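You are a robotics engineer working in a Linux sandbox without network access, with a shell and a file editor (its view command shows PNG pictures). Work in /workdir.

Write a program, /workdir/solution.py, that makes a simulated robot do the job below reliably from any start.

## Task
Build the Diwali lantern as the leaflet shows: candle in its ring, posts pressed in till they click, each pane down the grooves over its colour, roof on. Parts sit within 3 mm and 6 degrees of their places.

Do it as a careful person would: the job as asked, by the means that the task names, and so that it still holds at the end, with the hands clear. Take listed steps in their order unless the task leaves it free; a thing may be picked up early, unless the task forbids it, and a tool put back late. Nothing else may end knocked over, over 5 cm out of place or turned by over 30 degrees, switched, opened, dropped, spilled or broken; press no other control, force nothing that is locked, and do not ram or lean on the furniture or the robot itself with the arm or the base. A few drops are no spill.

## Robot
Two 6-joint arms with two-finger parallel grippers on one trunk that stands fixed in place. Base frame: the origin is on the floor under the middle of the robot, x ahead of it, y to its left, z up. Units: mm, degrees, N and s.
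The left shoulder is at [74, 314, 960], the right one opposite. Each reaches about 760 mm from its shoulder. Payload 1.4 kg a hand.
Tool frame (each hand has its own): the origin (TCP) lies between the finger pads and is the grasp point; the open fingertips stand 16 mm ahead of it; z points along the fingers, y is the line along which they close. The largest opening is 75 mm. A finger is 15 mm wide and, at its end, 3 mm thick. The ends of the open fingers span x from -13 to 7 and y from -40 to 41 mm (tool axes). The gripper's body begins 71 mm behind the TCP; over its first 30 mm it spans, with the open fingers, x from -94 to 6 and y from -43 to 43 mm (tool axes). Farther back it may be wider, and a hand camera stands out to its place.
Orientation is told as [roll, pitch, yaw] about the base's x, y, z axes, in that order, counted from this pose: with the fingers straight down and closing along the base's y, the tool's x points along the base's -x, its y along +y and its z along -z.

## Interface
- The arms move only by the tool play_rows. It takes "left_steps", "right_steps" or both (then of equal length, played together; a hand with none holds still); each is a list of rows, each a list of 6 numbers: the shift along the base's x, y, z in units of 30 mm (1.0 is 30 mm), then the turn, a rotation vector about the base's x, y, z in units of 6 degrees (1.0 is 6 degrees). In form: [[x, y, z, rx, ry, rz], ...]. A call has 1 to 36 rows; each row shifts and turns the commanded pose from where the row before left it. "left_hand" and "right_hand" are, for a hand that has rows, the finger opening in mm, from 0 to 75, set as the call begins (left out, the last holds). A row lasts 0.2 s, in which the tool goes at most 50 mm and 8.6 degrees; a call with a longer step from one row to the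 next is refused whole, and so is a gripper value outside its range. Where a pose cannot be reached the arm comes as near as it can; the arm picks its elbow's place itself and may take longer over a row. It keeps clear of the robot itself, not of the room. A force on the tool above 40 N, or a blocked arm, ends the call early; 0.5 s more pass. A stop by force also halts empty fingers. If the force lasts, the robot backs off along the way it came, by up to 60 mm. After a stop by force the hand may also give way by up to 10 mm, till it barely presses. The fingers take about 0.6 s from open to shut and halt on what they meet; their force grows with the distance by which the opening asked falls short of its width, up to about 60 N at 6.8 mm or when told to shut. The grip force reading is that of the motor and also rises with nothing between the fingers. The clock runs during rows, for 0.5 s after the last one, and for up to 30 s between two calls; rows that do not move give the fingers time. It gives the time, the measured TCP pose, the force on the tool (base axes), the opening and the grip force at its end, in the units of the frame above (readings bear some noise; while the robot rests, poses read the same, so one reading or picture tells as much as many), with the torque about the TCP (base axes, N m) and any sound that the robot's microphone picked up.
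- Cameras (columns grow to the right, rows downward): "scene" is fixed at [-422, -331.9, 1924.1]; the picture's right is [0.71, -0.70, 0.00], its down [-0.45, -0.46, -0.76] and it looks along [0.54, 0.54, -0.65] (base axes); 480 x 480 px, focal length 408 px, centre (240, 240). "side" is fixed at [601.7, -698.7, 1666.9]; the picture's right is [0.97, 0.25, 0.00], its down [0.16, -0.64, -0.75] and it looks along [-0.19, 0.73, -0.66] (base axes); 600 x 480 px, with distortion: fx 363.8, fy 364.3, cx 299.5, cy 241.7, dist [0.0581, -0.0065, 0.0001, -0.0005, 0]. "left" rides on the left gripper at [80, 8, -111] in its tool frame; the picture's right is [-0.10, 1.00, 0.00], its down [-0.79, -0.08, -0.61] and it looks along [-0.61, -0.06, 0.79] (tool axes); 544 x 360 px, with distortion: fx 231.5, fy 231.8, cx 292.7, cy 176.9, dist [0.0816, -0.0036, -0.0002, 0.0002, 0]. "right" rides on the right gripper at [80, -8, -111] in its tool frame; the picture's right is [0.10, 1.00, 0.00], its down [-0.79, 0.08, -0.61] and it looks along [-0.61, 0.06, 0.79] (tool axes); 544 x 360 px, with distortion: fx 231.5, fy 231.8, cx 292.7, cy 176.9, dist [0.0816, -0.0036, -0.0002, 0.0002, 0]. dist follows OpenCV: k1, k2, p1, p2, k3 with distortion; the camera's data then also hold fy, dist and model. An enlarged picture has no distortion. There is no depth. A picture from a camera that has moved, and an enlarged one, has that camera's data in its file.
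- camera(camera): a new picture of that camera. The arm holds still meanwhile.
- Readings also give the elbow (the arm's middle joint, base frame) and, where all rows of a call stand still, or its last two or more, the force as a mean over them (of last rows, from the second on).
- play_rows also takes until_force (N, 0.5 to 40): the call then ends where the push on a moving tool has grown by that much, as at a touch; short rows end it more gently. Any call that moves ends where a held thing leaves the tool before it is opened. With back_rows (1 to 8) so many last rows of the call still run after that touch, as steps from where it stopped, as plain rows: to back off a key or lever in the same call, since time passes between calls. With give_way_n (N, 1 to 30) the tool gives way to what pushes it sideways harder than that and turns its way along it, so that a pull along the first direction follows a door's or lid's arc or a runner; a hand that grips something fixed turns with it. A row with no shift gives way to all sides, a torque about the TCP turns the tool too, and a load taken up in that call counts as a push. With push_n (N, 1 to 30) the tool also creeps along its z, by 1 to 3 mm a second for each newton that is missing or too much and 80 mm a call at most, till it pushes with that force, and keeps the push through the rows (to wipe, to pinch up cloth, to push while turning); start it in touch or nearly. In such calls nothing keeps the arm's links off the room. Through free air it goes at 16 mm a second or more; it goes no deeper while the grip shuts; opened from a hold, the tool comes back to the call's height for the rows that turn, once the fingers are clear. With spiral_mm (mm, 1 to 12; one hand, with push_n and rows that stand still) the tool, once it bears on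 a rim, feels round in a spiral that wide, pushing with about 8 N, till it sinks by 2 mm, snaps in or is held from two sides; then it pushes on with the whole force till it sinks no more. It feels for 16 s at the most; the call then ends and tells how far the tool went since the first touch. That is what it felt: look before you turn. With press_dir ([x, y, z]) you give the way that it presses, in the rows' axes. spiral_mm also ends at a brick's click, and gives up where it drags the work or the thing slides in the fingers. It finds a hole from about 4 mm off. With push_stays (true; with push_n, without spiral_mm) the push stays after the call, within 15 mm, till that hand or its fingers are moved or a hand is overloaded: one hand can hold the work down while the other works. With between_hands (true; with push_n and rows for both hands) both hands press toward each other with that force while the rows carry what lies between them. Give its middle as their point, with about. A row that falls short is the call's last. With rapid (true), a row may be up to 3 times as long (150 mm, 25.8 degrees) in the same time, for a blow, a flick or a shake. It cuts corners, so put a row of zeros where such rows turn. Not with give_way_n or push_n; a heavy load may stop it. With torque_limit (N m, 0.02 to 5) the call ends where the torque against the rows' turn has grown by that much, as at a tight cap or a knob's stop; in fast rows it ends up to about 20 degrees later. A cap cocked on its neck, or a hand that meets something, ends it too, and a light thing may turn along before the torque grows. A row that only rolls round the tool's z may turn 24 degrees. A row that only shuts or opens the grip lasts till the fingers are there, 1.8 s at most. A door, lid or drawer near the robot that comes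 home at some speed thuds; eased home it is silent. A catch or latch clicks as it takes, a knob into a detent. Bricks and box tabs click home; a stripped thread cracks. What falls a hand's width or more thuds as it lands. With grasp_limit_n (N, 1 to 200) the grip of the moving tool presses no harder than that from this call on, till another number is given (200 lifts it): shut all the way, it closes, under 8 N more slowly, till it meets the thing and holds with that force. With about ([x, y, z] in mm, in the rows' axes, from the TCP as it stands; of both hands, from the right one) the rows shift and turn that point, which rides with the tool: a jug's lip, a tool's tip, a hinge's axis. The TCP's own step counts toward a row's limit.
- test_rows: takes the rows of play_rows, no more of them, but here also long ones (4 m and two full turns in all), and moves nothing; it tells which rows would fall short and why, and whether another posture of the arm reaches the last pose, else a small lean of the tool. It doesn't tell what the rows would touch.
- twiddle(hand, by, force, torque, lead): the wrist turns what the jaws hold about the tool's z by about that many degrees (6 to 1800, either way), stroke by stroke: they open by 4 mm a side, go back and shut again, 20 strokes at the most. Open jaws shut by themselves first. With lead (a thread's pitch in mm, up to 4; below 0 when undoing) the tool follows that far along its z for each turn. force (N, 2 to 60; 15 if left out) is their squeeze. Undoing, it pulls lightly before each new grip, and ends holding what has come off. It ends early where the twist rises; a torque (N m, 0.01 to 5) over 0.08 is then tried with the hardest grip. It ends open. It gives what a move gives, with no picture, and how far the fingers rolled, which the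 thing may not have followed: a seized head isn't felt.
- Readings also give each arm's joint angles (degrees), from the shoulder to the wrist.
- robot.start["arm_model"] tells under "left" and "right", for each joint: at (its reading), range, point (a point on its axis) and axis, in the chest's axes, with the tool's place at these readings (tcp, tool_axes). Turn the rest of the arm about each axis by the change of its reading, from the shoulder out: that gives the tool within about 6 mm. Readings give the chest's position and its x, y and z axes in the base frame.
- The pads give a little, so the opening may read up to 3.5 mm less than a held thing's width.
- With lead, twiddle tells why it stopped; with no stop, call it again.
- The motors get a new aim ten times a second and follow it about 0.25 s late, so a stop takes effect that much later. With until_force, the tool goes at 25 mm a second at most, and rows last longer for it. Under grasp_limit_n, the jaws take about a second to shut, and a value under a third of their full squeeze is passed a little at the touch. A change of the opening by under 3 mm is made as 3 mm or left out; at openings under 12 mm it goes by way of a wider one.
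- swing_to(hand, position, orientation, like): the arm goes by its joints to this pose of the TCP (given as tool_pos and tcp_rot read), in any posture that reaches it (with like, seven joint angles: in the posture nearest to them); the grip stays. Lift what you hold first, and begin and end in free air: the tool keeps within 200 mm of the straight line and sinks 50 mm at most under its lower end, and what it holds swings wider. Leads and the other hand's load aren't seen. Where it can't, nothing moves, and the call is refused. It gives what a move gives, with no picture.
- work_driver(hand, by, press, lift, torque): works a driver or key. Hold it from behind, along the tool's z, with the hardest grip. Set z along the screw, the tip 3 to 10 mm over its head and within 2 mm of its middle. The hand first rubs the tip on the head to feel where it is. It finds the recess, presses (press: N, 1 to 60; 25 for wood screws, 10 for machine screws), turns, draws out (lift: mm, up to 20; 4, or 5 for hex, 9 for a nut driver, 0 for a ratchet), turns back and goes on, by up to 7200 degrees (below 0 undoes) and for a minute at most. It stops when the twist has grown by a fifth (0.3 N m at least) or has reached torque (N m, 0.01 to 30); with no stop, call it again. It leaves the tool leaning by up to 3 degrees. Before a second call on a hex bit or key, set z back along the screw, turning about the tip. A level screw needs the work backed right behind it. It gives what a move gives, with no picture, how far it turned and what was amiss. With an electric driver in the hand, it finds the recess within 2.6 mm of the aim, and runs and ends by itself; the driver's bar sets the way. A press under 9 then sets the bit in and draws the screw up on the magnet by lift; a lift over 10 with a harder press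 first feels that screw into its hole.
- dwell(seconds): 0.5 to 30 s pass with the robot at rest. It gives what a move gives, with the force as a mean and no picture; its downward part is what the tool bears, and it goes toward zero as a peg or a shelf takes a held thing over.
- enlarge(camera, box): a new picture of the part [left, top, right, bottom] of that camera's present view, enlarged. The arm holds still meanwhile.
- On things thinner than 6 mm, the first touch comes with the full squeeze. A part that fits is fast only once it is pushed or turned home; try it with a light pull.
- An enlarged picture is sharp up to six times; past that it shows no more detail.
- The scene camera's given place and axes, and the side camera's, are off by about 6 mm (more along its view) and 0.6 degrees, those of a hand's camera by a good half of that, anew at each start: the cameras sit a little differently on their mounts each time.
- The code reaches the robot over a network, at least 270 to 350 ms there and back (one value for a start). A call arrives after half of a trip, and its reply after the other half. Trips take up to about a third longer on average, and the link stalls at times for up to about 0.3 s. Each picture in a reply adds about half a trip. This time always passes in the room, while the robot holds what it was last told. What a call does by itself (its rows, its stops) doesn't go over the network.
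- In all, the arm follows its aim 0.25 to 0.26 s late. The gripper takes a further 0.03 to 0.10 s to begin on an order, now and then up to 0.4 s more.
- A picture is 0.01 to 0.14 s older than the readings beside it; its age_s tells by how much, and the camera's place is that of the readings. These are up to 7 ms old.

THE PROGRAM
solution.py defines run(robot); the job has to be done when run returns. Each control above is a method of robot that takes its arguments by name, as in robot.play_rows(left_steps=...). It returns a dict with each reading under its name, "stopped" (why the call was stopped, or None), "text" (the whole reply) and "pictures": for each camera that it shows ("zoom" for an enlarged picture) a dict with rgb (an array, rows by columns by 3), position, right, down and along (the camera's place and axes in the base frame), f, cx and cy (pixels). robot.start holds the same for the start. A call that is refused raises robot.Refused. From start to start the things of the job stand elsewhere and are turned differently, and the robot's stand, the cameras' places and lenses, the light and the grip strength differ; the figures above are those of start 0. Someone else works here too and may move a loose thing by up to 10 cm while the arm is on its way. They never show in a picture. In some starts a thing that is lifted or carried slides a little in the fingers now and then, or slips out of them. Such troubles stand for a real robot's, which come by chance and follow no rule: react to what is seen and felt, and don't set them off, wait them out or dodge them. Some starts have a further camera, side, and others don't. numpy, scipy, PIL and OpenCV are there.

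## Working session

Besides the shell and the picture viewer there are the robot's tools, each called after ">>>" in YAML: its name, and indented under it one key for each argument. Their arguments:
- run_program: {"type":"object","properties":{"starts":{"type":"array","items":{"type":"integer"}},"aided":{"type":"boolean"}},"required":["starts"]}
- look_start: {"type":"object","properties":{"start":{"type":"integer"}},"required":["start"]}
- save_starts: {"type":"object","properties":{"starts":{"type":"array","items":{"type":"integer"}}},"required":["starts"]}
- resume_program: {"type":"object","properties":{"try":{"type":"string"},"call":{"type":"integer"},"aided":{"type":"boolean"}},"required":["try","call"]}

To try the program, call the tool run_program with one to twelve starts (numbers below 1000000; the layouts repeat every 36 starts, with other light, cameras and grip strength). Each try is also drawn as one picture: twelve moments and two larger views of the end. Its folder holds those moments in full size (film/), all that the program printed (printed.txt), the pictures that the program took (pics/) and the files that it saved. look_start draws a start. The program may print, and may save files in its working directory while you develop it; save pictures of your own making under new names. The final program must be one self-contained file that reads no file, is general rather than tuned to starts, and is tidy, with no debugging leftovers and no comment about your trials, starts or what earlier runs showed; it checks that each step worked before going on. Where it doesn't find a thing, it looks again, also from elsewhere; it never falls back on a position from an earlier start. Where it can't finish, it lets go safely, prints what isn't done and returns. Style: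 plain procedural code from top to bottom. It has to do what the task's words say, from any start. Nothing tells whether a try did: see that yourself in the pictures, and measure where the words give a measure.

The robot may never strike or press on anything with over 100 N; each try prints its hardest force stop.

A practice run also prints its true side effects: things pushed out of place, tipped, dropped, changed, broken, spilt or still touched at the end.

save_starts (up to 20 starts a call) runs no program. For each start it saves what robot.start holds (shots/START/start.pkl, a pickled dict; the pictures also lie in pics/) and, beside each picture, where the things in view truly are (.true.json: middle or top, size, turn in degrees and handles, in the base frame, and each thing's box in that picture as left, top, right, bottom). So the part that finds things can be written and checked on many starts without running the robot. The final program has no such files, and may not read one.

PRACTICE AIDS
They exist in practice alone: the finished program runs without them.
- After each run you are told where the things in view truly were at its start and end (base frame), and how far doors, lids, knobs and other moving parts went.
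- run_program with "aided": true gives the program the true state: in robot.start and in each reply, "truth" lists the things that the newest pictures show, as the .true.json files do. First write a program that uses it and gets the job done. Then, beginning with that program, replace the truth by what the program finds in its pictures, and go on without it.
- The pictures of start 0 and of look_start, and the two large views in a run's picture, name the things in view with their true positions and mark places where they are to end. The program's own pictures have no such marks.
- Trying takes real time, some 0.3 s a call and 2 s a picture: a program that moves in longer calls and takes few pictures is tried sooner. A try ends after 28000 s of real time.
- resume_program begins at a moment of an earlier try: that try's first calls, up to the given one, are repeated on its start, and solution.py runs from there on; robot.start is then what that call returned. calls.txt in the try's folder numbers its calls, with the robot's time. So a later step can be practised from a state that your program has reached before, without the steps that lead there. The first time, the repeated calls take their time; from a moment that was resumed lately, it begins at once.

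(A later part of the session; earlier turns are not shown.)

```bash
cd /workdir && cat src/a_geom.py src/b_arm.py src/c_vision.py
```

```text
"""Builds the Diwali lantern: candle, six posts, six panes, roof.

Lengths are in mm and angles in degrees. A pose is a 4 x 4 matrix. Parts are measured by
fitting their edges to the hand cameras' pictures, always beside the place they go to.
"""
import functools
import itertools

import cv2
import numpy as np
from scipy.optimize import least_squares
from scipy.spatial import ConvexHull
from scipy.spatial.transform import Rotation
from scipy.special import ndtr

inv = np.linalg.inv
norm = np.linalg.norm


# ---------------------------------------------------------------- poses

def shift(x, y, z):
    T = np.eye(4)
    T[:3, 3] = x, y, z
    return T


def turn(axis, angle):
    i, j = {"x": (1, 2), "y": (2, 0), "z": (0, 1)}[axis]
    T = np.eye(4)
    T[i, i] = T[j, j] = np.cos(np.radians(angle))
    T[j, i] = np.sin(np.radians(angle))
    T[i, j] = -T[j, i]
    return T


def pose_of(x):
    """Pose(s) from [shift, rotation vector]."""
    x = np.asarray(x, float)
    T = np.zeros(x.shape[:-1] + (4, 4))
    T[..., :3, :3] = Rotation.from_rotvec(x[..., 3:], degrees=True).as_matrix()
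    T[..., :3, 3] = x[..., :3]
    T[..., 3, 3] = 1
    return T


def difference(A, B):
    """The shift and the turn, in base axes, that take pose A to pose B."""
    spin = Rotation.from_matrix(B[:3, :3] @ A[:3, :3].T).as_rotvec(degrees=True)
    return np.r_[B[:3, 3] - A[:3, 3], spin]


def apply(T, points):
    return np.asarray(points, float) @ T[:3, :3].T + T[:3, 3]


def yaw_of(T):
    return np.degrees(np.arctan2(T[1, 0], T[0, 0]))


def lean_of(T):
    return np.degrees(np.arccos(np.clip(T[2, 2], -1, 1)))


def standing(x, y, z, yaw=0):
    return shift(x, y, z) @ turn("z", yaw)


def level(T):
    return standing(*T[:3, 3], yaw_of(T))


def wrap(angle, period=360):
    return (angle + period / 2) % period - period / 2


# ---------------------------------------------------------------- arms

HANDS = {"left": 1, "right": -1}
OTHER = {"left": "right", "right": "left"}
DOWN = np.diag([-1.0, 1, -1, 1])
STIFFNESS = np.array([1.3, 1.3, 1.3, 0.24, 0.2, 0.2])       # N m per degree
FRICTION = np.array([0.2, 0.55, 0.35, 0.25, 0.25, 0.25])    # degrees by which a moving joint trails
LIMITS = np.array([145, 115, 85, 87, 87, 117])
RUN_UP = np.array([1.1, 1.8, 1.6, 1.4, 1.4, 1.4])           # degrees that surely take up friction and play
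ARMS = {}


def elbow(hand, q):
    return shift(60, 300 * HANDS[hand], 960) @ turn("z", q[0]) @ shift(20, 0, 0) @ turn("y", q[1]) @ shift(0, 0, 264) @ turn("y", q[2])


def forward(hand, q):
    wrist = elbow(hand, q) @ shift(245, 0, 60) @ turn("y", q[3]) @ shift(74, 0, 0) @ turn("z", q[4]) @ turn("x", q[5])
    return wrist @ shift(166.3, 0, -44) @ turn("y", 90)


def inverse(hand, T):
    """Heading, shoulder, elbow, wrist pitch, yaw and roll; out of reach, the arm comes out stretched."""
    wrist = apply(T, [-44, 0, -166.3]) - [60, 300 * HANDS[hand], 960]
    heading = np.degrees(np.arctan2(wrist[1], wrist[0]))
    M = turn("z", -heading) @ T @ turn("y", -90)
    pitch, yaw = np.degrees([np.arctan2(-M[2, 0], M[0, 0]), np.arcsin(np.clip(M[1, 0], -1, 1))])
    N = turn("z", -yaw) @ turn("y", -pitch) @ M
    x = np.hypot(wrist[0], wrist[1]) - 20 - 74 * np.cos(np.radians(pitch))
    z = wrist[2] + 74 * np.sin(np.radians(pitch))
    span = np.hypot(x, z)
    shoulder = np.arctan2(x, z) - np.arccos(np.clip((264 ** 2 + span ** 2 - 245 ** 2 - 60 ** 2) / (528 * span), -1, 1))
    forearm = np.degrees(np.arctan2(264 * np.cos(shoulder) - z, x - 264 * np.sin(shoulder)) + np.arctan2(60, 245))
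    shoulder = np.degrees(shoulder)
    return np.array([heading, shoulder, forearm - shoulder, pitch - forearm, yaw, np.degrees(np.arctan2(N[2, 1], N[1, 1]))])


def joints_for(hand, T):
    return inverse(hand, T) - ARMS[hand]["offset"]


def margin(hand, T):
    """How many degrees the joints keep from the ends of their usable ranges at this pose."""
    q = joints_for(hand, T)
    return min((inverse(hand, T)[2] + 62) / 2, (q[2] + 62) / 2, 50 - q[2], q[1] + 40, *([84, 80, 110] - abs(q[3:])))


def tool(hand):
    return forward(hand, ARMS[hand]["q"] + ARMS[hand]["offset"])


def pointing(heading, tilt):
    """Fingers down, turned to a heading and tilted out along it."""
    return turn("z", heading) @ turn("y", -tilt) @ DOWN


def bearing(hand, point):
    return np.degrees(np.arctan2(point[1] - 300 * HANDS[hand], point[0] - 60))


def pose_in(reply, hand):
    T = shift(*reply[hand + "_tool_pos"])
    T[:3, :3] = Rotation.from_euler("xyz", reply[hand + "_tcp_rot"], degrees=True).as_matrix()
    return T @ DOWN


def take_readings(reply):
    for hand, arm in ARMS.items():
        arm["q"] = inverse(hand, pose_in(reply, hand))
        arm["width"] = reply[hand + "_grip_width"]


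def wake(robot):
    for hand, side in HANDS.items():
        mount = shift(80.5, 7.9 * side, -110.6) @ turn("z", 90 + 5.6 * side) @ turn("x", -37.74)
        ARMS[hand] = {"command": pose_in(robot.start, hand), "offset": np.zeros(6), "bias": np.zeros(6),
                      "sense": np.zeros(6), "mount": mount, "white": np.ones(3), "load": None, "heard": ""}
    take_readings(robot.start)


def play(robot, hand, commands, stride=35, **options):
    """Sends the arm through these commanded poses. Returns why it stopped short, or None."""
    arm = ARMS[hand]
    rows, poses = [], [arm["command"]]
    for T in commands:
        start, move = poses[-1], difference(poses[-1], T)
        count = int(np.ceil(max(norm(move[:3]) / stride, norm(move[3:]) / 7, 1e-3)))
        for k in range(1, count + 1):
            rows.append((move / count / [30, 30, 30, 6, 6, 6]).tolist())
            poses.append(shift(*start[:3, 3]) @ pose_of(move * k / count) @ shift(*-start[:3, 3]) @ start)
    for k in range(0, len(rows), 36):
        reply = robot.play_rows(**{hand + "_steps": rows[k:k + 36]}, **options)
        take_readings(reply)
        stopped = reply["stopped"] or ("out of reach" if "out of reach" in reply["text"] else None)
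        arm["command"] = pose_in(reply, hand) if stopped else poses[min(k + 36, len(rows))]
        arm["heard"] += "".join(line for line in reply["text"].splitlines() if line.startswith("heard"))
        dbg("play", hand, reply)  #DBG
        if stopped:
            return stopped
    return None


def glide(robot, hand, path, stride=35, push=0, steady=False, **options):
    """Follows a path of joint angles, leading each joint by its friction; push is a downward force.

    If steady, the joints start out with just the lead that they have now."""
    arm = ARMS[hand]
    last, commands = arm["q"], []
    bias = inverse(hand, arm["command"]) - last - arm["sense"] * FRICTION if steady else arm["bias"]
    for q in path:
        arm["sense"] = np.where(abs(q - last) > 0.15, np.sign(q - last), arm["sense"])
        last = np.where(abs(q - last) > 0.15, q, last)
        lead = bias + arm["sense"] * FRICTION
        if push:
            rise = [forward(hand, q + d)[2, 3] - forward(hand, q)[2, 3] for d in 0.01 * np.eye(6)]
            lead = lead - push * np.degrees(rise) / 10 / STIFFNESS
        commands.append(forward(hand, np.clip(q + lead, -LIMITS, LIMITS)))
    return play(robot, hand, commands, stride, **options)


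def between(hand, A, B, stride):
    """Poses on the way from A to B, which runs round the arm's foot as far as their bearings differ."""
    foot = shift(60, 300 * HANDS[hand], 0)
    a, b = bearing(hand, A[:3, 3]), bearing(hand, B[:3, 3])
    whole = difference(A, B)
    count = int(np.ceil(max(norm(whole[:3]) / stride, norm(whole[3:]) / 6, 1e-3)))
    A, B = turn("z", -a) @ inv(foot) @ A, turn("z", -b) @ inv(foot) @ B
    move, at = difference(A, B), shift(*A[:3, 3])
    return [foot @ turn("z", a + (b - a) * s) @ at @ pose_of(move * s) @ inv(at) @ A for s in np.arange(1, count + 1) / count]


def move(robot, hand, poses, stride=30, **options):
    """Moves through these poses, with a short halt at each corner."""
    path, last = [], tool(hand)
    for T in poses:
        path += path[-1:] + [joints_for(hand, P) for P in between(hand, last, T, stride)]
        last = T
    return glide(robot, hand, path, 45, **options)


def swing(robot, hand, T):
    """Goes to a pose by turning each joint evenly."""
    return glide(robot, hand, np.linspace(ARMS[hand]["q"], joints_for(hand, T), 13)[1:], 40)


def land(robot, hand, T, drop=12, free=True, **options):
    """Comes straight down on T by drop, after a run-up that moves each joint the same way every time.

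    In free air, what the arm misses by teaches it how far to lead its joints."""
    arm = ARMS[hand]
    goal = joints_for(hand, T)
    fall = goal - joints_for(hand, shift(0, 0, drop) @ T)
    still = abs(fall) < np.minimum(1.0, 12 / drop)
    fall[still] = 0
    top = goal - fall * (1 + 10 / drop) - still * RUN_UP
    count = int(np.ceil(drop / 7))
    path = [top, top, (top + goal - fall) / 2] + [goal - fall * (1 - k / count) for k in range(count + 1)] + [goal]
    stopped = glide(robot, hand, path, 25, **options)
    dbg("land", hand, drop, free, difference(T, tool(hand)), arm["q"] - goal, arm["bias"].copy(), still * 1, goal, fall)  #DBG
    miss = difference(T, tool(hand))
    if stopped or not free:
        return stopped
    if miss[2] < 9:
        aside = joints_for(hand, shift(0, 0, miss[2]) @ T) - arm["q"]
        arm["bias"] += np.clip(0.45 * aside + 0.15 * (goal - arm["q"]), -0.5, 0.5)
    return "the hand met something" if miss[2] > 9 or norm(miss[:2]) > 11 else None


def steady_at(robot, hand, T):
    """Lands on a pose in free air till the arm comes to rest right there."""
    for _ in range(5):
        if norm(difference(T, tool(hand))[:2]) < 4:
            return
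        land(robot, hand, T, 8)


def sink(robot, hand, depth, stride=5):
    """Goes on straight down from where a landing has come to rest."""
    depths = np.linspace(0, depth, int(np.ceil(depth / stride)) + 1)[1:]
    return glide(robot, hand, [joints_for(hand, shift(0, 0, -d) @ tool(hand)) for d in depths], 25, steady=True)


def set_fingers(robot, hand, opening, **options):
    play(robot, hand, [ARMS[hand]["command"]] * 5, **{hand + "_hand": opening}, **options)


# ---------------------------------------------------------------- edge models

def make_model(solids=(), prints=(), spacing=2.0):
    """Edge samples of convex solids (corner lists) and of flat printed outlines (corners, normal)."""
    edges, hulls = [], []
    for corners in solids:
        hull = ConvexHull(corners)
        hulls.append(np.unique(hull.equations.round(4), axis=0))
        for face, (ends, others) in enumerate(zip(hull.simplices, hull.neighbors)):
            for k, other in enumerate(others):
                n1, n2 = hull.equations[face, :3], hull.equations[other, :3]
                if other > face and n1 @ n2 < 0.9995:
                    edges.append((hull.points[ends[k - 1]], hull.points[ends[k - 2]], n1, n2, n1 @ n2 < 0.93))
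    for corners, normal in prints:
        edges += [(a, b, normal, normal, True) for a, b in zip(corners, np.roll(corners, 1, 0))]
    rows = []
    for a, b, n1, n2, crisp in edges:
        length = norm(b - a)
        count = int(np.ceil(length / spacing / max(1, (length / 12) ** 0.5)))
        if length > 1.2:
            rows += [np.r_[a + (b - a) * (k + 0.5) / count, (b - a) / length, n1, n2, crisp] for k in range(count)]
    corners = np.vstack(list(solids) + [c for c, _ in prints])
    middle = (corners.min(0) + corners.max(0)) / 2
    return {"samples": np.array(rows), "hulls": hulls, "middle": middle, "reach": norm(corners - middle, axis=1).max()}


def combine(pieces):
    """One model from (model, pose) pairs."""
    samples, hulls = [], []
    for model, T in pieces:
        s, R = model["samples"], T[:3, :3]
        samples.append(np.c_[apply(T, s[:, :3]), s[:, 3:6] @ R.T, s[:, 6:9] @ R.T, s[:, 9:12] @ R.T, s[:, 12]])
        hulls += [planes @ inv(T) for planes in model["hulls"]]
    samples = np.vstack(samples)
    middle = samples[:, :3].mean(0)
    return {"samples": samples, "hulls": hulls, "middle": middle, "reach": norm(samples[:, :3] - middle, axis=1).max() + 3}


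def hidden(model, T, eye, points):
    """Which points the model, at pose T, hides from the eye."""
    back = inv(T)
    eye, points = apply(back, eye), apply(back, points)
    rays = eye - points
    rays /= norm(rays, axis=1)[:, None]
    covered = np.zeros(len(points), bool)
    near = np.flatnonzero(norm(np.cross(model["middle"] - points, rays), axis=1) < model["reach"])
    for planes in model["hulls"]:
        height = points[near] @ planes[:, :3].T + planes[:, 3] + 0.03
        rate = rays[near] @ planes[:, :3].T + 1e-9
        enter = np.where(rate < 0, -height / rate, 0).max(1)
        leave = np.where(rate > 0, -height / rate, 1e9).min(1)
        covered[near] |= leave > np.maximum(enter, 0) + 0.1
    return covered


def project(view, points):
    c = (points - view["pose"][:3, 3]) @ view["pose"][:3, :3]
    return c[..., :2] / np.maximum(c[..., 2:], 1) * view["f"] + view["centre"]


def in_picture(view, uv, margin=3):
    return ((uv > margin) & (uv < np.array(view["rgb"].shape[1::-1]) - 1 - margin)).all(-1)


def visible(view, model, T, others):
    """The model's edge samples that this view can show: points and directions in the model's frame."""
    s = model["samples"]
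    eye = view["pose"][:3, 3]
    rays = apply(inv(T), eye) - s[:, :3]
    rays /= norm(rays, axis=1)[:, None]
    f1, f2 = (rays * s[:, 6:9]).sum(1), (rays * s[:, 9:12]).sum(1)
    drawn = np.where(s[:, 12] > 0, np.maximum(f1, f2) > 0.08, f1 * f2 < 0)
    s = s[drawn & in_picture(view, project(view, apply(T, s[:, :3])))]
    for blocker, pose in [(model, T)] + list(others) + [(m, view["pose"] @ P) for m, P in view["hand"]]:
        s = s[~hidden(blocker, pose, eye, apply(T, s[:, :3]))]
    return s[:, :3], s[:, 3:6]


def outline(view, T, points, directions):
    """Pixels and pixel normals of edge samples."""
    uv = project(view, apply(T, points))
    along = project(view, apply(T, points + 0.1 * directions)) - uv
    along /= norm(along, axis=1)[:, None] + 1e-9
    return uv, np.c_[-along[:, 1], along[:, 0]]


def sample(image, uv):
    flat = uv.reshape(len(uv), -1, 2).astype(np.float32)
    values = cv2.remap(image, flat, None, cv2.INTER_LINEAR, borderMode=cv2.BORDER_CONSTANT)
    return values.reshape(uv.shape[:-1] + image.shape[2:])


def add_edges(view):
    """Stores the picture's colour gradients and its edge directions (doubled angle, 0 to 1 long)."""
    sharp, blurred = [cv2.GaussianBlur(view["rgb"].astype(np.float32), (0, 0), sigma) for sigma in (0.9, 5)]
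    opponent = np.float32([[0.33, 0.8, 0.4], [0.33, -0.8, 0.4], [0.33, 0, -0.8]])
    gx, gy = [cv2.Sobel(sharp, -1, dx, 1 - dx) / 8 / (blurred + 20) @ opponent for dx in (1, 0)]
    xx, yy, xy = (gx * gx).sum(2), (gy * gy).sum(2), (gx * gy).sum(2)
    power = xx + yy
    view["floor"] = max(3 * np.sqrt(np.percentile(power, 25)), 0.008)
    view["tensor"] = np.dstack([xx, xy, yy])
    scale = cv2.dilate(power, np.ones((5, 5))) + view["floor"] ** 2 * 2
    view["field"] = np.dstack([xx - yy, 2 * xy]) / scale[..., None]


def search(views, seen, T, frame, spans, step):
    """The pose on a grid round T (spans along and about the frame's axes) that meets the most edges."""
    points = np.vstack([p for p, _ in seen])
    local = apply(inv(frame) @ T, points)
    levers = [np.sqrt((np.delete(local, k, 1) ** 2).sum(1).mean()) for k in range(3)]
    steps = np.r_[step, step, step, np.degrees(step / np.array(levers))]
    axes = [np.linspace(-s, s, 2 * int(np.ceil(s / d)) + 1) for s, d in zip(spans, steps)]
    grid = np.array(list(itertools.product(*axes)))
    poses = frame @ pose_of(grid) @ inv(frame) @ T
    score, count = np.zeros(len(grid)), 0
    for view, (points, directions) in zip(views, seen):
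        if len(points) < 8:
            continue
        chosen = np.random.default_rng(0).permutation(len(points))[:250]
        points, normals = points[chosen], outline(view, T, points[chosen], directions[chosen])[1]
        doubled = np.c_[normals[:, 0] ** 2 - normals[:, 1] ** 2, 2 * normals[:, 0] * normals[:, 1]]
        pixels = view["f"] / norm(apply(T, points.mean(0)) - view["pose"][:3, 3])
        field = cv2.GaussianBlur(view["field"], (0, 0), max(0.5, 0.4 * step * pixels))
        relative = (inv(view["pose"]) @ poses)[:, :3].astype(np.float32)
        points = np.c_[points, np.ones(len(points))].T.astype(np.float32)
        for k in range(0, len(grid), 4000):
            c = relative[k:k + 4000] @ points
            uv = np.moveaxis(c[:, :2] / np.maximum(c[:, 2:], 1), 1, 2) * view["f"] + np.float32(view["centre"])
            score[k:k + 4000] += np.einsum("gnk,nk->g", sample(field, uv), doubled)
        count += points.shape[1]
    score *= 1 - 0.1 * ((grid / (np.array(spans) + 1e-9)) ** 2).mean(1)
    return poses[score.argmax()]


def nearest_edges(view, uv, normals, radius):
    """For each sample, how far along its normal the likeliest edge lies, and how clear it is."""
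    offsets = np.arange(-np.ceil(radius) - 1, np.ceil(radius) + 1.1, 0.5)
    spots = uv[:, None] + offsets[:, None] * normals[:, None]
    along = np.c_[normals[:, 1], -normals[:, 0]][:, None]
    tensor = sum(sample(view["tensor"], spots + k * along) for k in (-1.2, 0, 1.2)) / 3
    nx, ny = normals[:, :1], normals[:, 1:]
    across = tensor[..., 0] * nx * nx + 2 * tensor[..., 1] * nx * ny + tensor[..., 2] * ny * ny
    slope = np.sqrt(np.maximum(across, 0))
    aligned = across > 0.75 * (tensor[..., 0] + tensor[..., 2])
    peak = (slope[:, 1:-1] >= slope[:, :-2]) & (slope[:, 1:-1] > slope[:, 2:]) & aligned[:, 1:-1]
    clear = peak * np.clip(slope[:, 1:-1] / view["floor"] - 0.7, 0, None)
    clear /= clear + 1.5
    best = (clear * np.exp(-(offsets[1:-1] / radius) ** 2)).argmax(1)
    rows = np.arange(len(uv))
    a, b, c = slope[rows, best], slope[rows, best + 1], slope[rows, best + 2]
    return offsets[best + 1] + 0.25 * np.clip((c - a) / (2 * b - a - c + 1e-9), -1, 1), clear[rows, best]


def fit(views, model, T, trust, spans=None, step=1.0, frame=None, others=()):
    """Fits the model to the views from pose T; trust and spans refer to the frame's six axes.

    Returns the pose, the share of its edges that the pictures show, and the pose's covariance."""
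    frame = T if frame is None else frame
    seen = [visible(view, model, T, others) for view in views]
    if sum(len(p) for p, _ in seen) < 16:
        return T, 0.0, np.diag(np.square(trust))
    start = T
    if spans is not None:
        T = search(views, seen, T, frame, spans, step)
    stiffness = np.diag(1 / np.square(trust))
    for stage, radius in enumerate((1.5 * step, step, 0.7 * step, 0.5, 0.4, 0.4)):
        if stage in (0, 3):
            seen = [visible(view, model, T, others) for view in views]
        here = T @ inv(start) @ frame
        slopes, gaps, weights, scales = [], [], [], []
        for view, (points, directions) in zip(views, seen):
            if len(points) < 4:
                continue
            uv, normals = outline(view, T, points, directions)
            pixels = view["f"] / norm(apply(T, points.mean(0)) - view["pose"][:3, 3])
            gap, clear = nearest_edges(view, uv, normals, max(radius * pixels, 1.5))
            nudged = here @ pose_of(0.01 * np.eye(6)) @ inv(here) @ T
            slopes.append(np.array([((project(view, apply(N, points)) - uv) * normals).sum(1) / 0.01 for N in nudged]).T)
            gaps.append(gap)
            weights.append(clear)
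            scales.append(np.full(len(gap), max(0.45 * radius * pixels, 0.6)))
        if not gaps:
            return start, 0.0, inv(stiffness)
        J, gap, weight, scale = map(np.concatenate, (slopes, gaps, weights, scales))
        drift = difference(np.eye(4), inv(frame) @ here)
        x = np.zeros(6)
        for _ in range(6):
            w = 0.25 * weight / (1 + ((gap - J @ x) / scale) ** 2) ** 2 / scale ** 2
            information = J.T @ (J * w[:, None]) + stiffness
            x = np.linalg.solve(information, J.T @ (w * gap) - stiffness @ drift)
        T = here @ pose_of(x) @ inv(here) @ T
    share = ((abs(gap - J @ x) < 1.6 * scale) & (weight > 0.2)).mean()
    return T, share, inv(information)
```

```bash
cd /workdir && cat src/d_models.py src/e_find.py src/f_calib.py
```

```text
# ---------------------------------------------------------------- the kit

def ring(radius, z, count, start=0.0):
    a = np.radians(start + np.arange(count) * 360 / count)
    return np.c_[radius * np.cos(a), radius * np.sin(a), np.full(count, z)]


def around(points):
    """Six copies, 60 degrees apart."""
    return [apply(turn("z", 60 * k), points) for k in range(6)]


def mirrored(points):
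    return np.array([(x, s * y, z) for x, y, z in points for s in (1, -1)], float)


def base_model():
    """Origin in the middle of the top face; side k faces 60 k degrees."""
    marks = [np.array([(a, -20.3, 0.8), (b, -20.3, 0.8), (b, 20.3, 0.8), (a, 20.3, 0.8)]) for a, b in ((40.3, 57.95), (63.3, 73.9))]
    flat = around(marks[0]) + around(marks[1]) + around(ring(5.93, 0, 6, 30) + SOCKETS[0]) + [ring(23.5, 8, 24), ring(21, 8, 24)]
    return make_model([np.vstack([ring(87.7, 0, 6, 30), ring(87.7, -13.6, 6, 30)])], [(m, (0, 0, 1)) for m in flat], 1.6)


def post_model():
    """Origin where the peg meets the body; grooves face 30, 90, ... degrees."""
    section = [(10.57, 0)] + [apply(turn("z", -30), (r, 1.89, 0))[:2] for r in (5.88, 10.03)]
    rib = mirrored([(x, y, z) for x, y in section for z in (0, 106.8)] + [(10, 2.04, 112), (6.5, 0.3, 112)])
    core = np.vstack([ring(6.79, z, 6) for z in (0, 112)])
    peg = np.vstack([ring(5.7, 0, 6, 30), ring(5.7, -8.5, 6, 30), ring(4.3, -10, 6, 30)])
    return make_model([core, peg] + around(rib))


def pane_model():
    """Origin in the middle of the lower edge; the faces look along x."""
    sheet = mirrored([(x, y, z) for x in (-1.7, 1.7) for y, z in ((25.4, 0), (28.1, 2.7), (28.1, 104.3), (25.4, 107))])
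    petal = np.array([(0, 0.133, 0), (0, 0.575, 0.154), (0, 1, 0), (0, 0.575, -0.154)])
    flowers = [(apply(turn("x", 45 * k), petal) * size + (1.7 * face, 0, z), (face, 0, 0))
               for size, z in ((10.5, 20.75), (20.27, 53.15), (10.5, 85.55)) for k in range(8) for face in (1, -1)]
    return combine([(make_model([sheet], spacing=0.9), np.eye(4)), (make_model(prints=flowers, spacing=6), np.eye(4))])


def roof_model():
    """Origin in the middle of the lower rim; sides face as the base's do."""
    cover = np.vstack([ring(86.6, 0, 6, 30), ring(86.6, 12.1, 6, 30), ring(13.9, 40.2, 6, 30)])
    skirt = np.vstack([ring(11, 40.2, 24), ring(6, 47, 24)])
    knob = np.vstack([ring(10.9, 52.1, 24), ring(10.9, 65.7, 24), ring(3.1, 74, 24)])
    return make_model([cover, skirt, knob])


def candle_model():
    """Origin in the middle of the foot."""
    shoulder = [ring(16.85 + 2.3 * np.cos(a), 38.7 + 2.3 * np.sin(a), 32) for a in np.linspace(0, np.pi / 2, 6)]
    flame = np.vstack([ring(2.5, 44, 24), ring(4.6, 48.3, 24), ring(0.45, 62, 24)])
    return make_model([np.vstack([ring(19.15, 0, 32)] + shoulder), flame], [(ring(15.07, 41, 24), (0, 0, 1))])


SOCKETS = ring(70, 0, 6, 30)
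BASE, POST, PANE, ROOF, CANDLE = base_model(), post_model(), pane_model(), roof_model(), candle_model()
FINGER_CORNERS = np.array([(4.3, 0, 16), (4.3, 3.05, 16), (-7.1, 0, 15.6), (-7.1, 3.05, 15.6),
                           (11, 0, -57), (11, 11.25, -57), (-63.4, 0, -57), (-63.4, 3.05, -57)])
FINGER = make_model([np.vstack([FINGER_CORNERS[:4], list(itertools.product((11, -98), (0, 20), (-55, -70)))])])
PALM = make_model([mirrored([(x, 50, z) for x in (-94, 14) for z in (-60, -170)])])
FLIP = np.diag([1.0, -1, 1, 1])


def gripper(hand):
    """The hand's solids, with their poses in the tool frame."""
    half = shift(0, ARMS[hand]["width"] / 2, 0)
    return [(FINGER, half), (FINGER, FLIP @ half), (PALM, np.eye(4))]


def look(robot, hand, points=None, pad=8):
    """An undistorted picture from the hand's camera, zoomed in on these points if any are given."""
    arm = ARMS[hand]
    pose = tool(hand) @ arm["mount"]
    box = np.array([0, 0, 544, 360.0])
    if points is not None:
        c = apply(inv(pose), points)
        ray = c[:, :2] / np.maximum(c[:, 2:], 20)
        uv = np.clip(ray * (1 + 0.08 * (ray ** 2).sum(1)[:, None]) * 231.5 + (292.7, 176.9), 0, box[2:])
        half = box[2:] / 2 * np.clip(((np.ptp(uv, axis=0) + 2 * pad) / box[2:]).max(), 1 / 6, 1)
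        middle = np.clip((uv.min(0) + uv.max(0)) / 2, half, box[2:] - half)
        box = np.r_[middle - half, middle + half]
    picture = robot.enlarge(camera=hand, box=box.round().astype(int).tolist())["pictures"]["zoom"]
    view = {"rgb": np.asarray(picture["rgb"], np.uint8), "pose": pose, "f": picture["f"], "white": arm["white"],
            "centre": np.array([picture["cx"], picture["cy"]]), "arm": hand, "q": arm["q"].copy(),
            "hand": [(model, inv(pose) @ tool(h) @ T) for h in (hand, OTHER[hand]) for model, T in gripper(h)]}
    add_edges(view)
    dbg("look", hand, view)  #DBG
    return view


def viewpoint(hand, target, heading, tilt, distance, roll=0, aim=21):
    """The tool pose from which the camera sees the target at this distance, aim degrees clear of the fingertips."""
    T = turn("z", heading) @ turn("x", roll) @ pointing(0, tilt)
    return shift(*(target - apply(T @ ARMS[hand]["mount"] @ turn("x", aim), (0, 0, distance)))) @ T


# ---------------------------------------------------------------- finding things by colour

HUES = {"pink": (322, 20), "green": (148, 32), "yellow": (48, 13)}


def ramp(value, low, high):
    return np.clip((value - low) / (high - low), 0, 1)


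def outside(view, shapes, margin=0):
    """A map of the pixels that none of these convex sets of points covers."""
    free = np.ones(view["rgb"].shape[:2], np.float32)
    for points in shapes:
        points = points[apply(inv(view["pose"]), points)[:, 2] > 15]
        if len(points):
            cv2.fillConvexPoly(free, cv2.convexHull(project(view, points).astype(np.int32)), 0)
    return cv2.erode(free, np.ones((2 * margin + 1, 2 * margin + 1)))


def colour_maps(view):
    """How much each pixel looks like each colour of the kit; the grey fingers give the white balance."""
    if "maps" in view:
        return view["maps"]
    hsv = cv2.cvtColor(cv2.GaussianBlur(view["rgb"] / view["white"], (0, 0), 0.8).astype(np.float32), cv2.COLOR_RGB2HSV)
    hue, strength, value = hsv[..., 0], hsv[..., 1], hsv[..., 2] / np.percentile(hsv[..., 2], 85)

    def like(middle, width, weakest):
        return ramp(abs(wrap(hue - middle)), width + 5, width - 3) * ramp(strength, weakest - 0.08, weakest + 0.04) * ramp(value, 0.1, 0.2)

    maps = {name: like(*HUES[name], 0.5 if name == "yellow" else 0.35) for name in HUES}
    maps["vivid"] = np.max(list(maps.values()), 0)
    maps["dark"] = ramp(value, 0.72, 0.55) * ramp(strength, 0.45, 0.3)
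    maps["red"], maps["gold"], maps["flame"] = like(358, 12, 0.35), like(36, 18, 0.62), like(36, 11, 0.42) * ramp(value, 0.6, 0.8)
    maps["pale"] = ramp(value, 0.55, 0.75) * ramp(strength, 0.3, 0.18)
    maps["brass"], maps["glow"] = np.maximum(maps["gold"], maps["flame"]), cv2.dilate(maps["flame"], np.ones((7, 7)))
    maps["open"] = outside(view, [apply(view["pose"] @ T, model["samples"][:, :3]) for model, T in view["hand"]])
    view["maps"] = {name: (image * maps["open"]).astype(np.float32) for name, image in maps.items()}
    return view["maps"]


def match(views, pattern, poses):
    """How well a thing at each of these poses accounts for the colours in the views, from 0 to 1.

    The pattern lists (colour, wanted or not, points in the thing's frame)."""
    roots, weights = np.zeros(len(poses)), np.zeros(len(poses))
    middles = poses[:, :3] @ np.r_[pattern[0][2].mean(0), 1]
    for view in views:
        maps = colour_maps(view)
        score, weight = np.ones(len(poses)), in_picture(view, project(view, middles)).astype(float)
        for colour, wanted, points in pattern:
            live = np.flatnonzero((score > 0.05) & (weight > 0))
            for some in np.array_split(live, len(live) // 20000 + 1) if len(live) else ():
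                uv = project(view, points @ poses[some, :3, :3].transpose(0, 2, 1) + poses[some, None, :3, 3])
                free = sample(maps["open"], uv).mean(1)
                share = sample(maps[colour], uv).mean(1) / (free + 1e-6)
                score[some] *= share if wanted else 1 - 0.7 * share
                weight[some] = np.minimum(weight[some], ramp(free, 0.55, 0.9))
        roots, weights = roots + weight * np.sqrt(score), weights + weight
    return (roots / np.maximum(weights, 1)) ** 2


def scan(views, pattern, z, yaws=(0,), step=4.0, apart=30, most=8):
    """The likeliest places for a thing at height z, as (score, pose), the best first."""
    x, y = np.meshgrid(np.arange(170, 720, step), np.arange(-640, 640, step), indexing="ij")
    spots = np.c_[x.ravel(), y.ravel(), np.full(x.size, z)]
    poses = pose_of(np.c_[spots, 0 * spots])
    scores = np.array([match(views, pattern, poses @ turn("z", yaw)) for yaw in yaws])
    best, found = cv2.GaussianBlur(scores.max(0).reshape(x.shape), (0, 0), 0.7).ravel(), []
    while len(found) < most and best.max() > 0.1:
        k = best.argmax()
        found.append((best[k], standing(*spots[k], yaws[scores[:, k].argmax()])))
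        best[norm(spots - spots[k], axis=1) < apart] = 0
    return found


def column(heights, y=0):
    return np.array([(0, y, z) for z in heights], float)


RACK = np.array([(x, y, 0) for x in (-70, 0, 70) for y in (-30, 30)], float)
ROW = np.array([(x, 0, 0) for x in range(-125, 126, 50)], float)
PANE_FACE = mirrored([(0, 21, z) for z in (75, 88, 101)])
MARKS = ((0, 40.3, 57.95), (0, 63.3, 73.9), (1, -20.3, 20.3))
BASE_LOOKS = [("vivid", True, np.vstack(around([(49, -13, 0), (49, 13, 0), (68, -13, 0), (68, 13, 0)]))),
              ("dark", True, np.vstack([ring(r, 0, 6, 30) for r in (31, 54, 80)] + [ring(32, 0, 6)]))]
POST_LOOKS = [("gold", True, column(range(6, 95, 12))), ("brass", True, ring(4, 111, 5)),
              ("brass", False, ring(19, 112, 10)), ("gold", False, ring(18, 0, 10))]
FRAME_LOOKS = [(colour, wanted, np.vstack(around(points + SOCKETS[0]))) for colour, wanted, points in POST_LOOKS[:3]]
ROOF_LOOKS = [("red", True, np.vstack([ring(76, 16, 6, 30), ring(64, 17, 6), ring(40, 32, 6)])), ("red", False, ring(88, 6, 6)),
              ("glow", True, ring(5, 68, 3))]
CANDLE_LOOKS = [("glow", True, column((48, 54))), ("pale", True, ring(16, 42, 12)), ("pale", True, ring(16, 15, 8)), ("brass", False, ring(24, 50, 12))]


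def pane_looks(colour):
    return [(colour, True, PANE_FACE), (colour, False, PANE_FACE * (1, 1.7, 1)), (colour, False, mirrored([(0, 15, 119)]))]


def lay_pattern(places, pattern):
    """The pose that lays a pattern of points best on these scored places; None if too few of them meet one."""
    scores, spots = np.array([s for s, _ in places]), np.array([T[:3, 3] for _, T in places])

    def support(T):
        return (scores * np.exp(-(norm(apply(T, pattern)[:, None] - spots, axis=2) / 11) ** 2)).max(1)

    guesses = [standing(*spot, yaw) @ shift(*-point) for spot in spots for point in pattern for yaw in range(-90, 90, 3)]
    if not guesses:
        return None
    T = max(guesses, key=lambda T: support(T).sum())
    x = least_squares(lambda x: 1 - support(T @ standing(x[0], x[1], 0, x[2])), np.zeros(3)).x
    T = T @ standing(x[0], x[1], 0, x[2])
    dbg("pattern", T, support(T))  #DBG
    return T if (support(T) > 0.09).sum() >= 5 else None


def colour_at(views, points):
    """The kit's colour that these points show most in the views."""
    return max(HUES, key=lambda colour: sum(sample(colour_maps(view)[colour], project(view, points)).sum() for view in views))


def marks_on(views, B):
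    return [colour_at(views, apply(B @ turn("z", 60 * k), mirrored([(x, 8, 0) for x in (46, 52, 68)]))) for k in range(6)]


def white_of(view):
    """The colour of the fingers in a wide picture, scaled to a mean of one."""
    pad = [(x, 0, z) for z in range(-45, -10, 2) for x in range(-20, 0, 2)]
    colour = np.vstack([sample(view["rgb"], project(view, apply(view["pose"] @ T, pad))) for _, T in view["hand"][:2]]).mean(0)
    return colour / colour.mean()


def ray_frame(view, point):
    """A frame at the point whose z runs toward the camera."""
    z = view["pose"][:3, 3] - point
    z /= norm(z)
    y = np.cross(z, view["pose"][:3, 0])
    y /= norm(y)
    T = shift(*point)
    T[:3, :3] = np.c_[np.cross(y, z), y, z]
    return T


def register(view, B):
    """Turns the view so that the base, if it shows there, is seen where it is known to be."""
    T, share, _ = fit([view], BASE, B, [15, 15, 8, 1, 1, 1], [22, 22, 0, 0, 0, 0], 2.0, ray_frame(view, B[:3, 3]))
    eye = view["pose"][:3, 3]
    dbg("register", view.get("id"), share, norm(np.cross(T[:3, 3] - eye, B[:3, 3] - eye)) / norm(B[:3, 3] - eye))  #DBG
    if share > 0.45:
        view["pose"][:3, :3] = Rotation.align_vectors([B[:3, 3] - eye], [T[:3, 3] - eye])[0].as_matrix() @ view["pose"][:3, :3]


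def overlay_base(view, T):
    """Lays the base's colour marks over those in the picture, from a rough pose."""
    x, y = np.meshgrid(np.arange(26, 76, 3.0), np.arange(-36, 37, 3.0))
    side = np.c_[x.ravel(), y.ravel(), np.zeros(x.size)][(abs(y) < 0.577 * x).ravel()]
    frame, maps = ray_frame(view, T[:3, 3]), colour_maps(view)
    pixels = view["f"] / norm(T[:3, 3] - view["pose"][:3, 3])
    points, guess = apply(inv(frame) @ T, np.vstack(around(side))), np.zeros(6)
    for blur in (5.0, 2.5):
        image = cv2.GaussianBlur(maps["vivid"], (0, 0), blur * pixels * 0.9)
        band = [ndtr((side[:, k] - a) / blur) - ndtr((side[:, k] - b) / blur) for k, a, b in MARKS]
        wanted = np.tile((band[0] + band[1]) * band[2], 6)
        usable = sample(cv2.erode(maps["open"], np.ones((7, 7)), borderValue=0), project(view, apply(frame @ pose_of(guess), points)))

        def misfit(g):
            return np.r_[(sample(image, project(view, apply(frame @ pose_of(g - 100), points))) - wanted) * usable,
                         (g - 100) / [30, 30, 60, 8, 8, 10] * 0.4]

        guess = least_squares(misfit, guess + 100, diff_step=0.005, loss="cauchy", f_scale=0.2, max_nfev=15).x - 100
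    return frame @ pose_of(guess) @ inv(frame) @ T


def find_base(view, heights):
    """The base in one picture, with no idea where it is; None if it is not there."""
    places = [p for z in heights for p in scan([view], BASE_LOOKS, z, range(0, 60, 10), 5.0, most=1)]
    for _, T in sorted(places, key=lambda p: -p[0])[:3]:
        T, share, _ = fit([view], BASE, overlay_base(view, T), [15, 15, 15, 4, 4, 4], None, 1.5)
        if share > 0.45 and lean_of(T) < 12:
            return T
    return None


# ---------------------------------------------------------------- calibration

def fit_mount(view, hand):
    """Corrects the camera's place on the hand from a picture of the open fingers."""
    arm = ARMS[hand]
    corners = FINGER_CORNERS + (0, arm["width"] / 2, 0)
    fingers, T = make_model([corners, corners * (1, -1, 1)], spacing=1.0), view["pose"] @ inv(arm["mount"])
    bare = [dict(view, hand=[])]
    T = fit(bare, fingers, T, [4, 4, 4, 0.3, 0.3, 0.3], [10, 10, 9, 0, 0, 0], 0.7, ray_frame(view, T[:3, 3]))[0]
    T, share, _ = fit(bare, fingers, T, [4, 4, 4, 0.3, 0.3, 0.3], None, 0.5)
    if share > 0.5:
        arm["mount"] = inv(T) @ view["pose"]
    return share > 0.5


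def calibrate(sightings):
    """Finds the joints' offsets from sightings (hand, joint angles, base in the camera, covariance) of the base.

    Returns the base's pose, or None if the sightings disagree."""
    def seen(hand, q, M):
        return forward(hand, q) @ ARMS[hand]["mount"] @ M

    poses = [seen(hand, q + ARMS[hand]["offset"], M) for hand, q, M, _ in sightings]
    guess = standing(*np.median([T[:3, 3] for T in poses], 0), yaw_of(poses[0]))
    terms = []
    for (hand, q, M, spread), T in zip(sightings, poses):
        M = M @ turn("z", 60 * round((yaw_of(guess) - yaw_of(T)) / 60))
        J = np.array([difference(seen(hand, q, M), seen(hand, q + d, M)) for d in 0.15 * np.eye(6)])
        axes = np.kron(np.eye(2), T[:3, :3])
        terms.append((hand, q, M, inv(np.linalg.cholesky(J.T @ J + axes @ spread @ axes.T + np.diag([0.3] * 3 + [0.01] * 3)))))

    def misfit(x):
        offsets, B = dict(zip(HANDS, x[:12].reshape(2, 6))), guess @ standing(*x[12:])
        return np.concatenate([W @ difference(B, seen(hand, q + offsets[hand], M)) for hand, q, M, W in terms] + [x[:12] / 2.0])

    result = least_squares(misfit, np.zeros(16), loss="soft_l1", f_scale=2)
    dbg("calib", result.x, result.fun)  #DBG
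    if result.fun.std() > 1.4:
        return None
    for hand, offset in zip(HANDS, result.x[:12].reshape(2, 6)):
        ARMS[hand]["offset"] = offset
    return guess @ standing(*result.x[12:])
```

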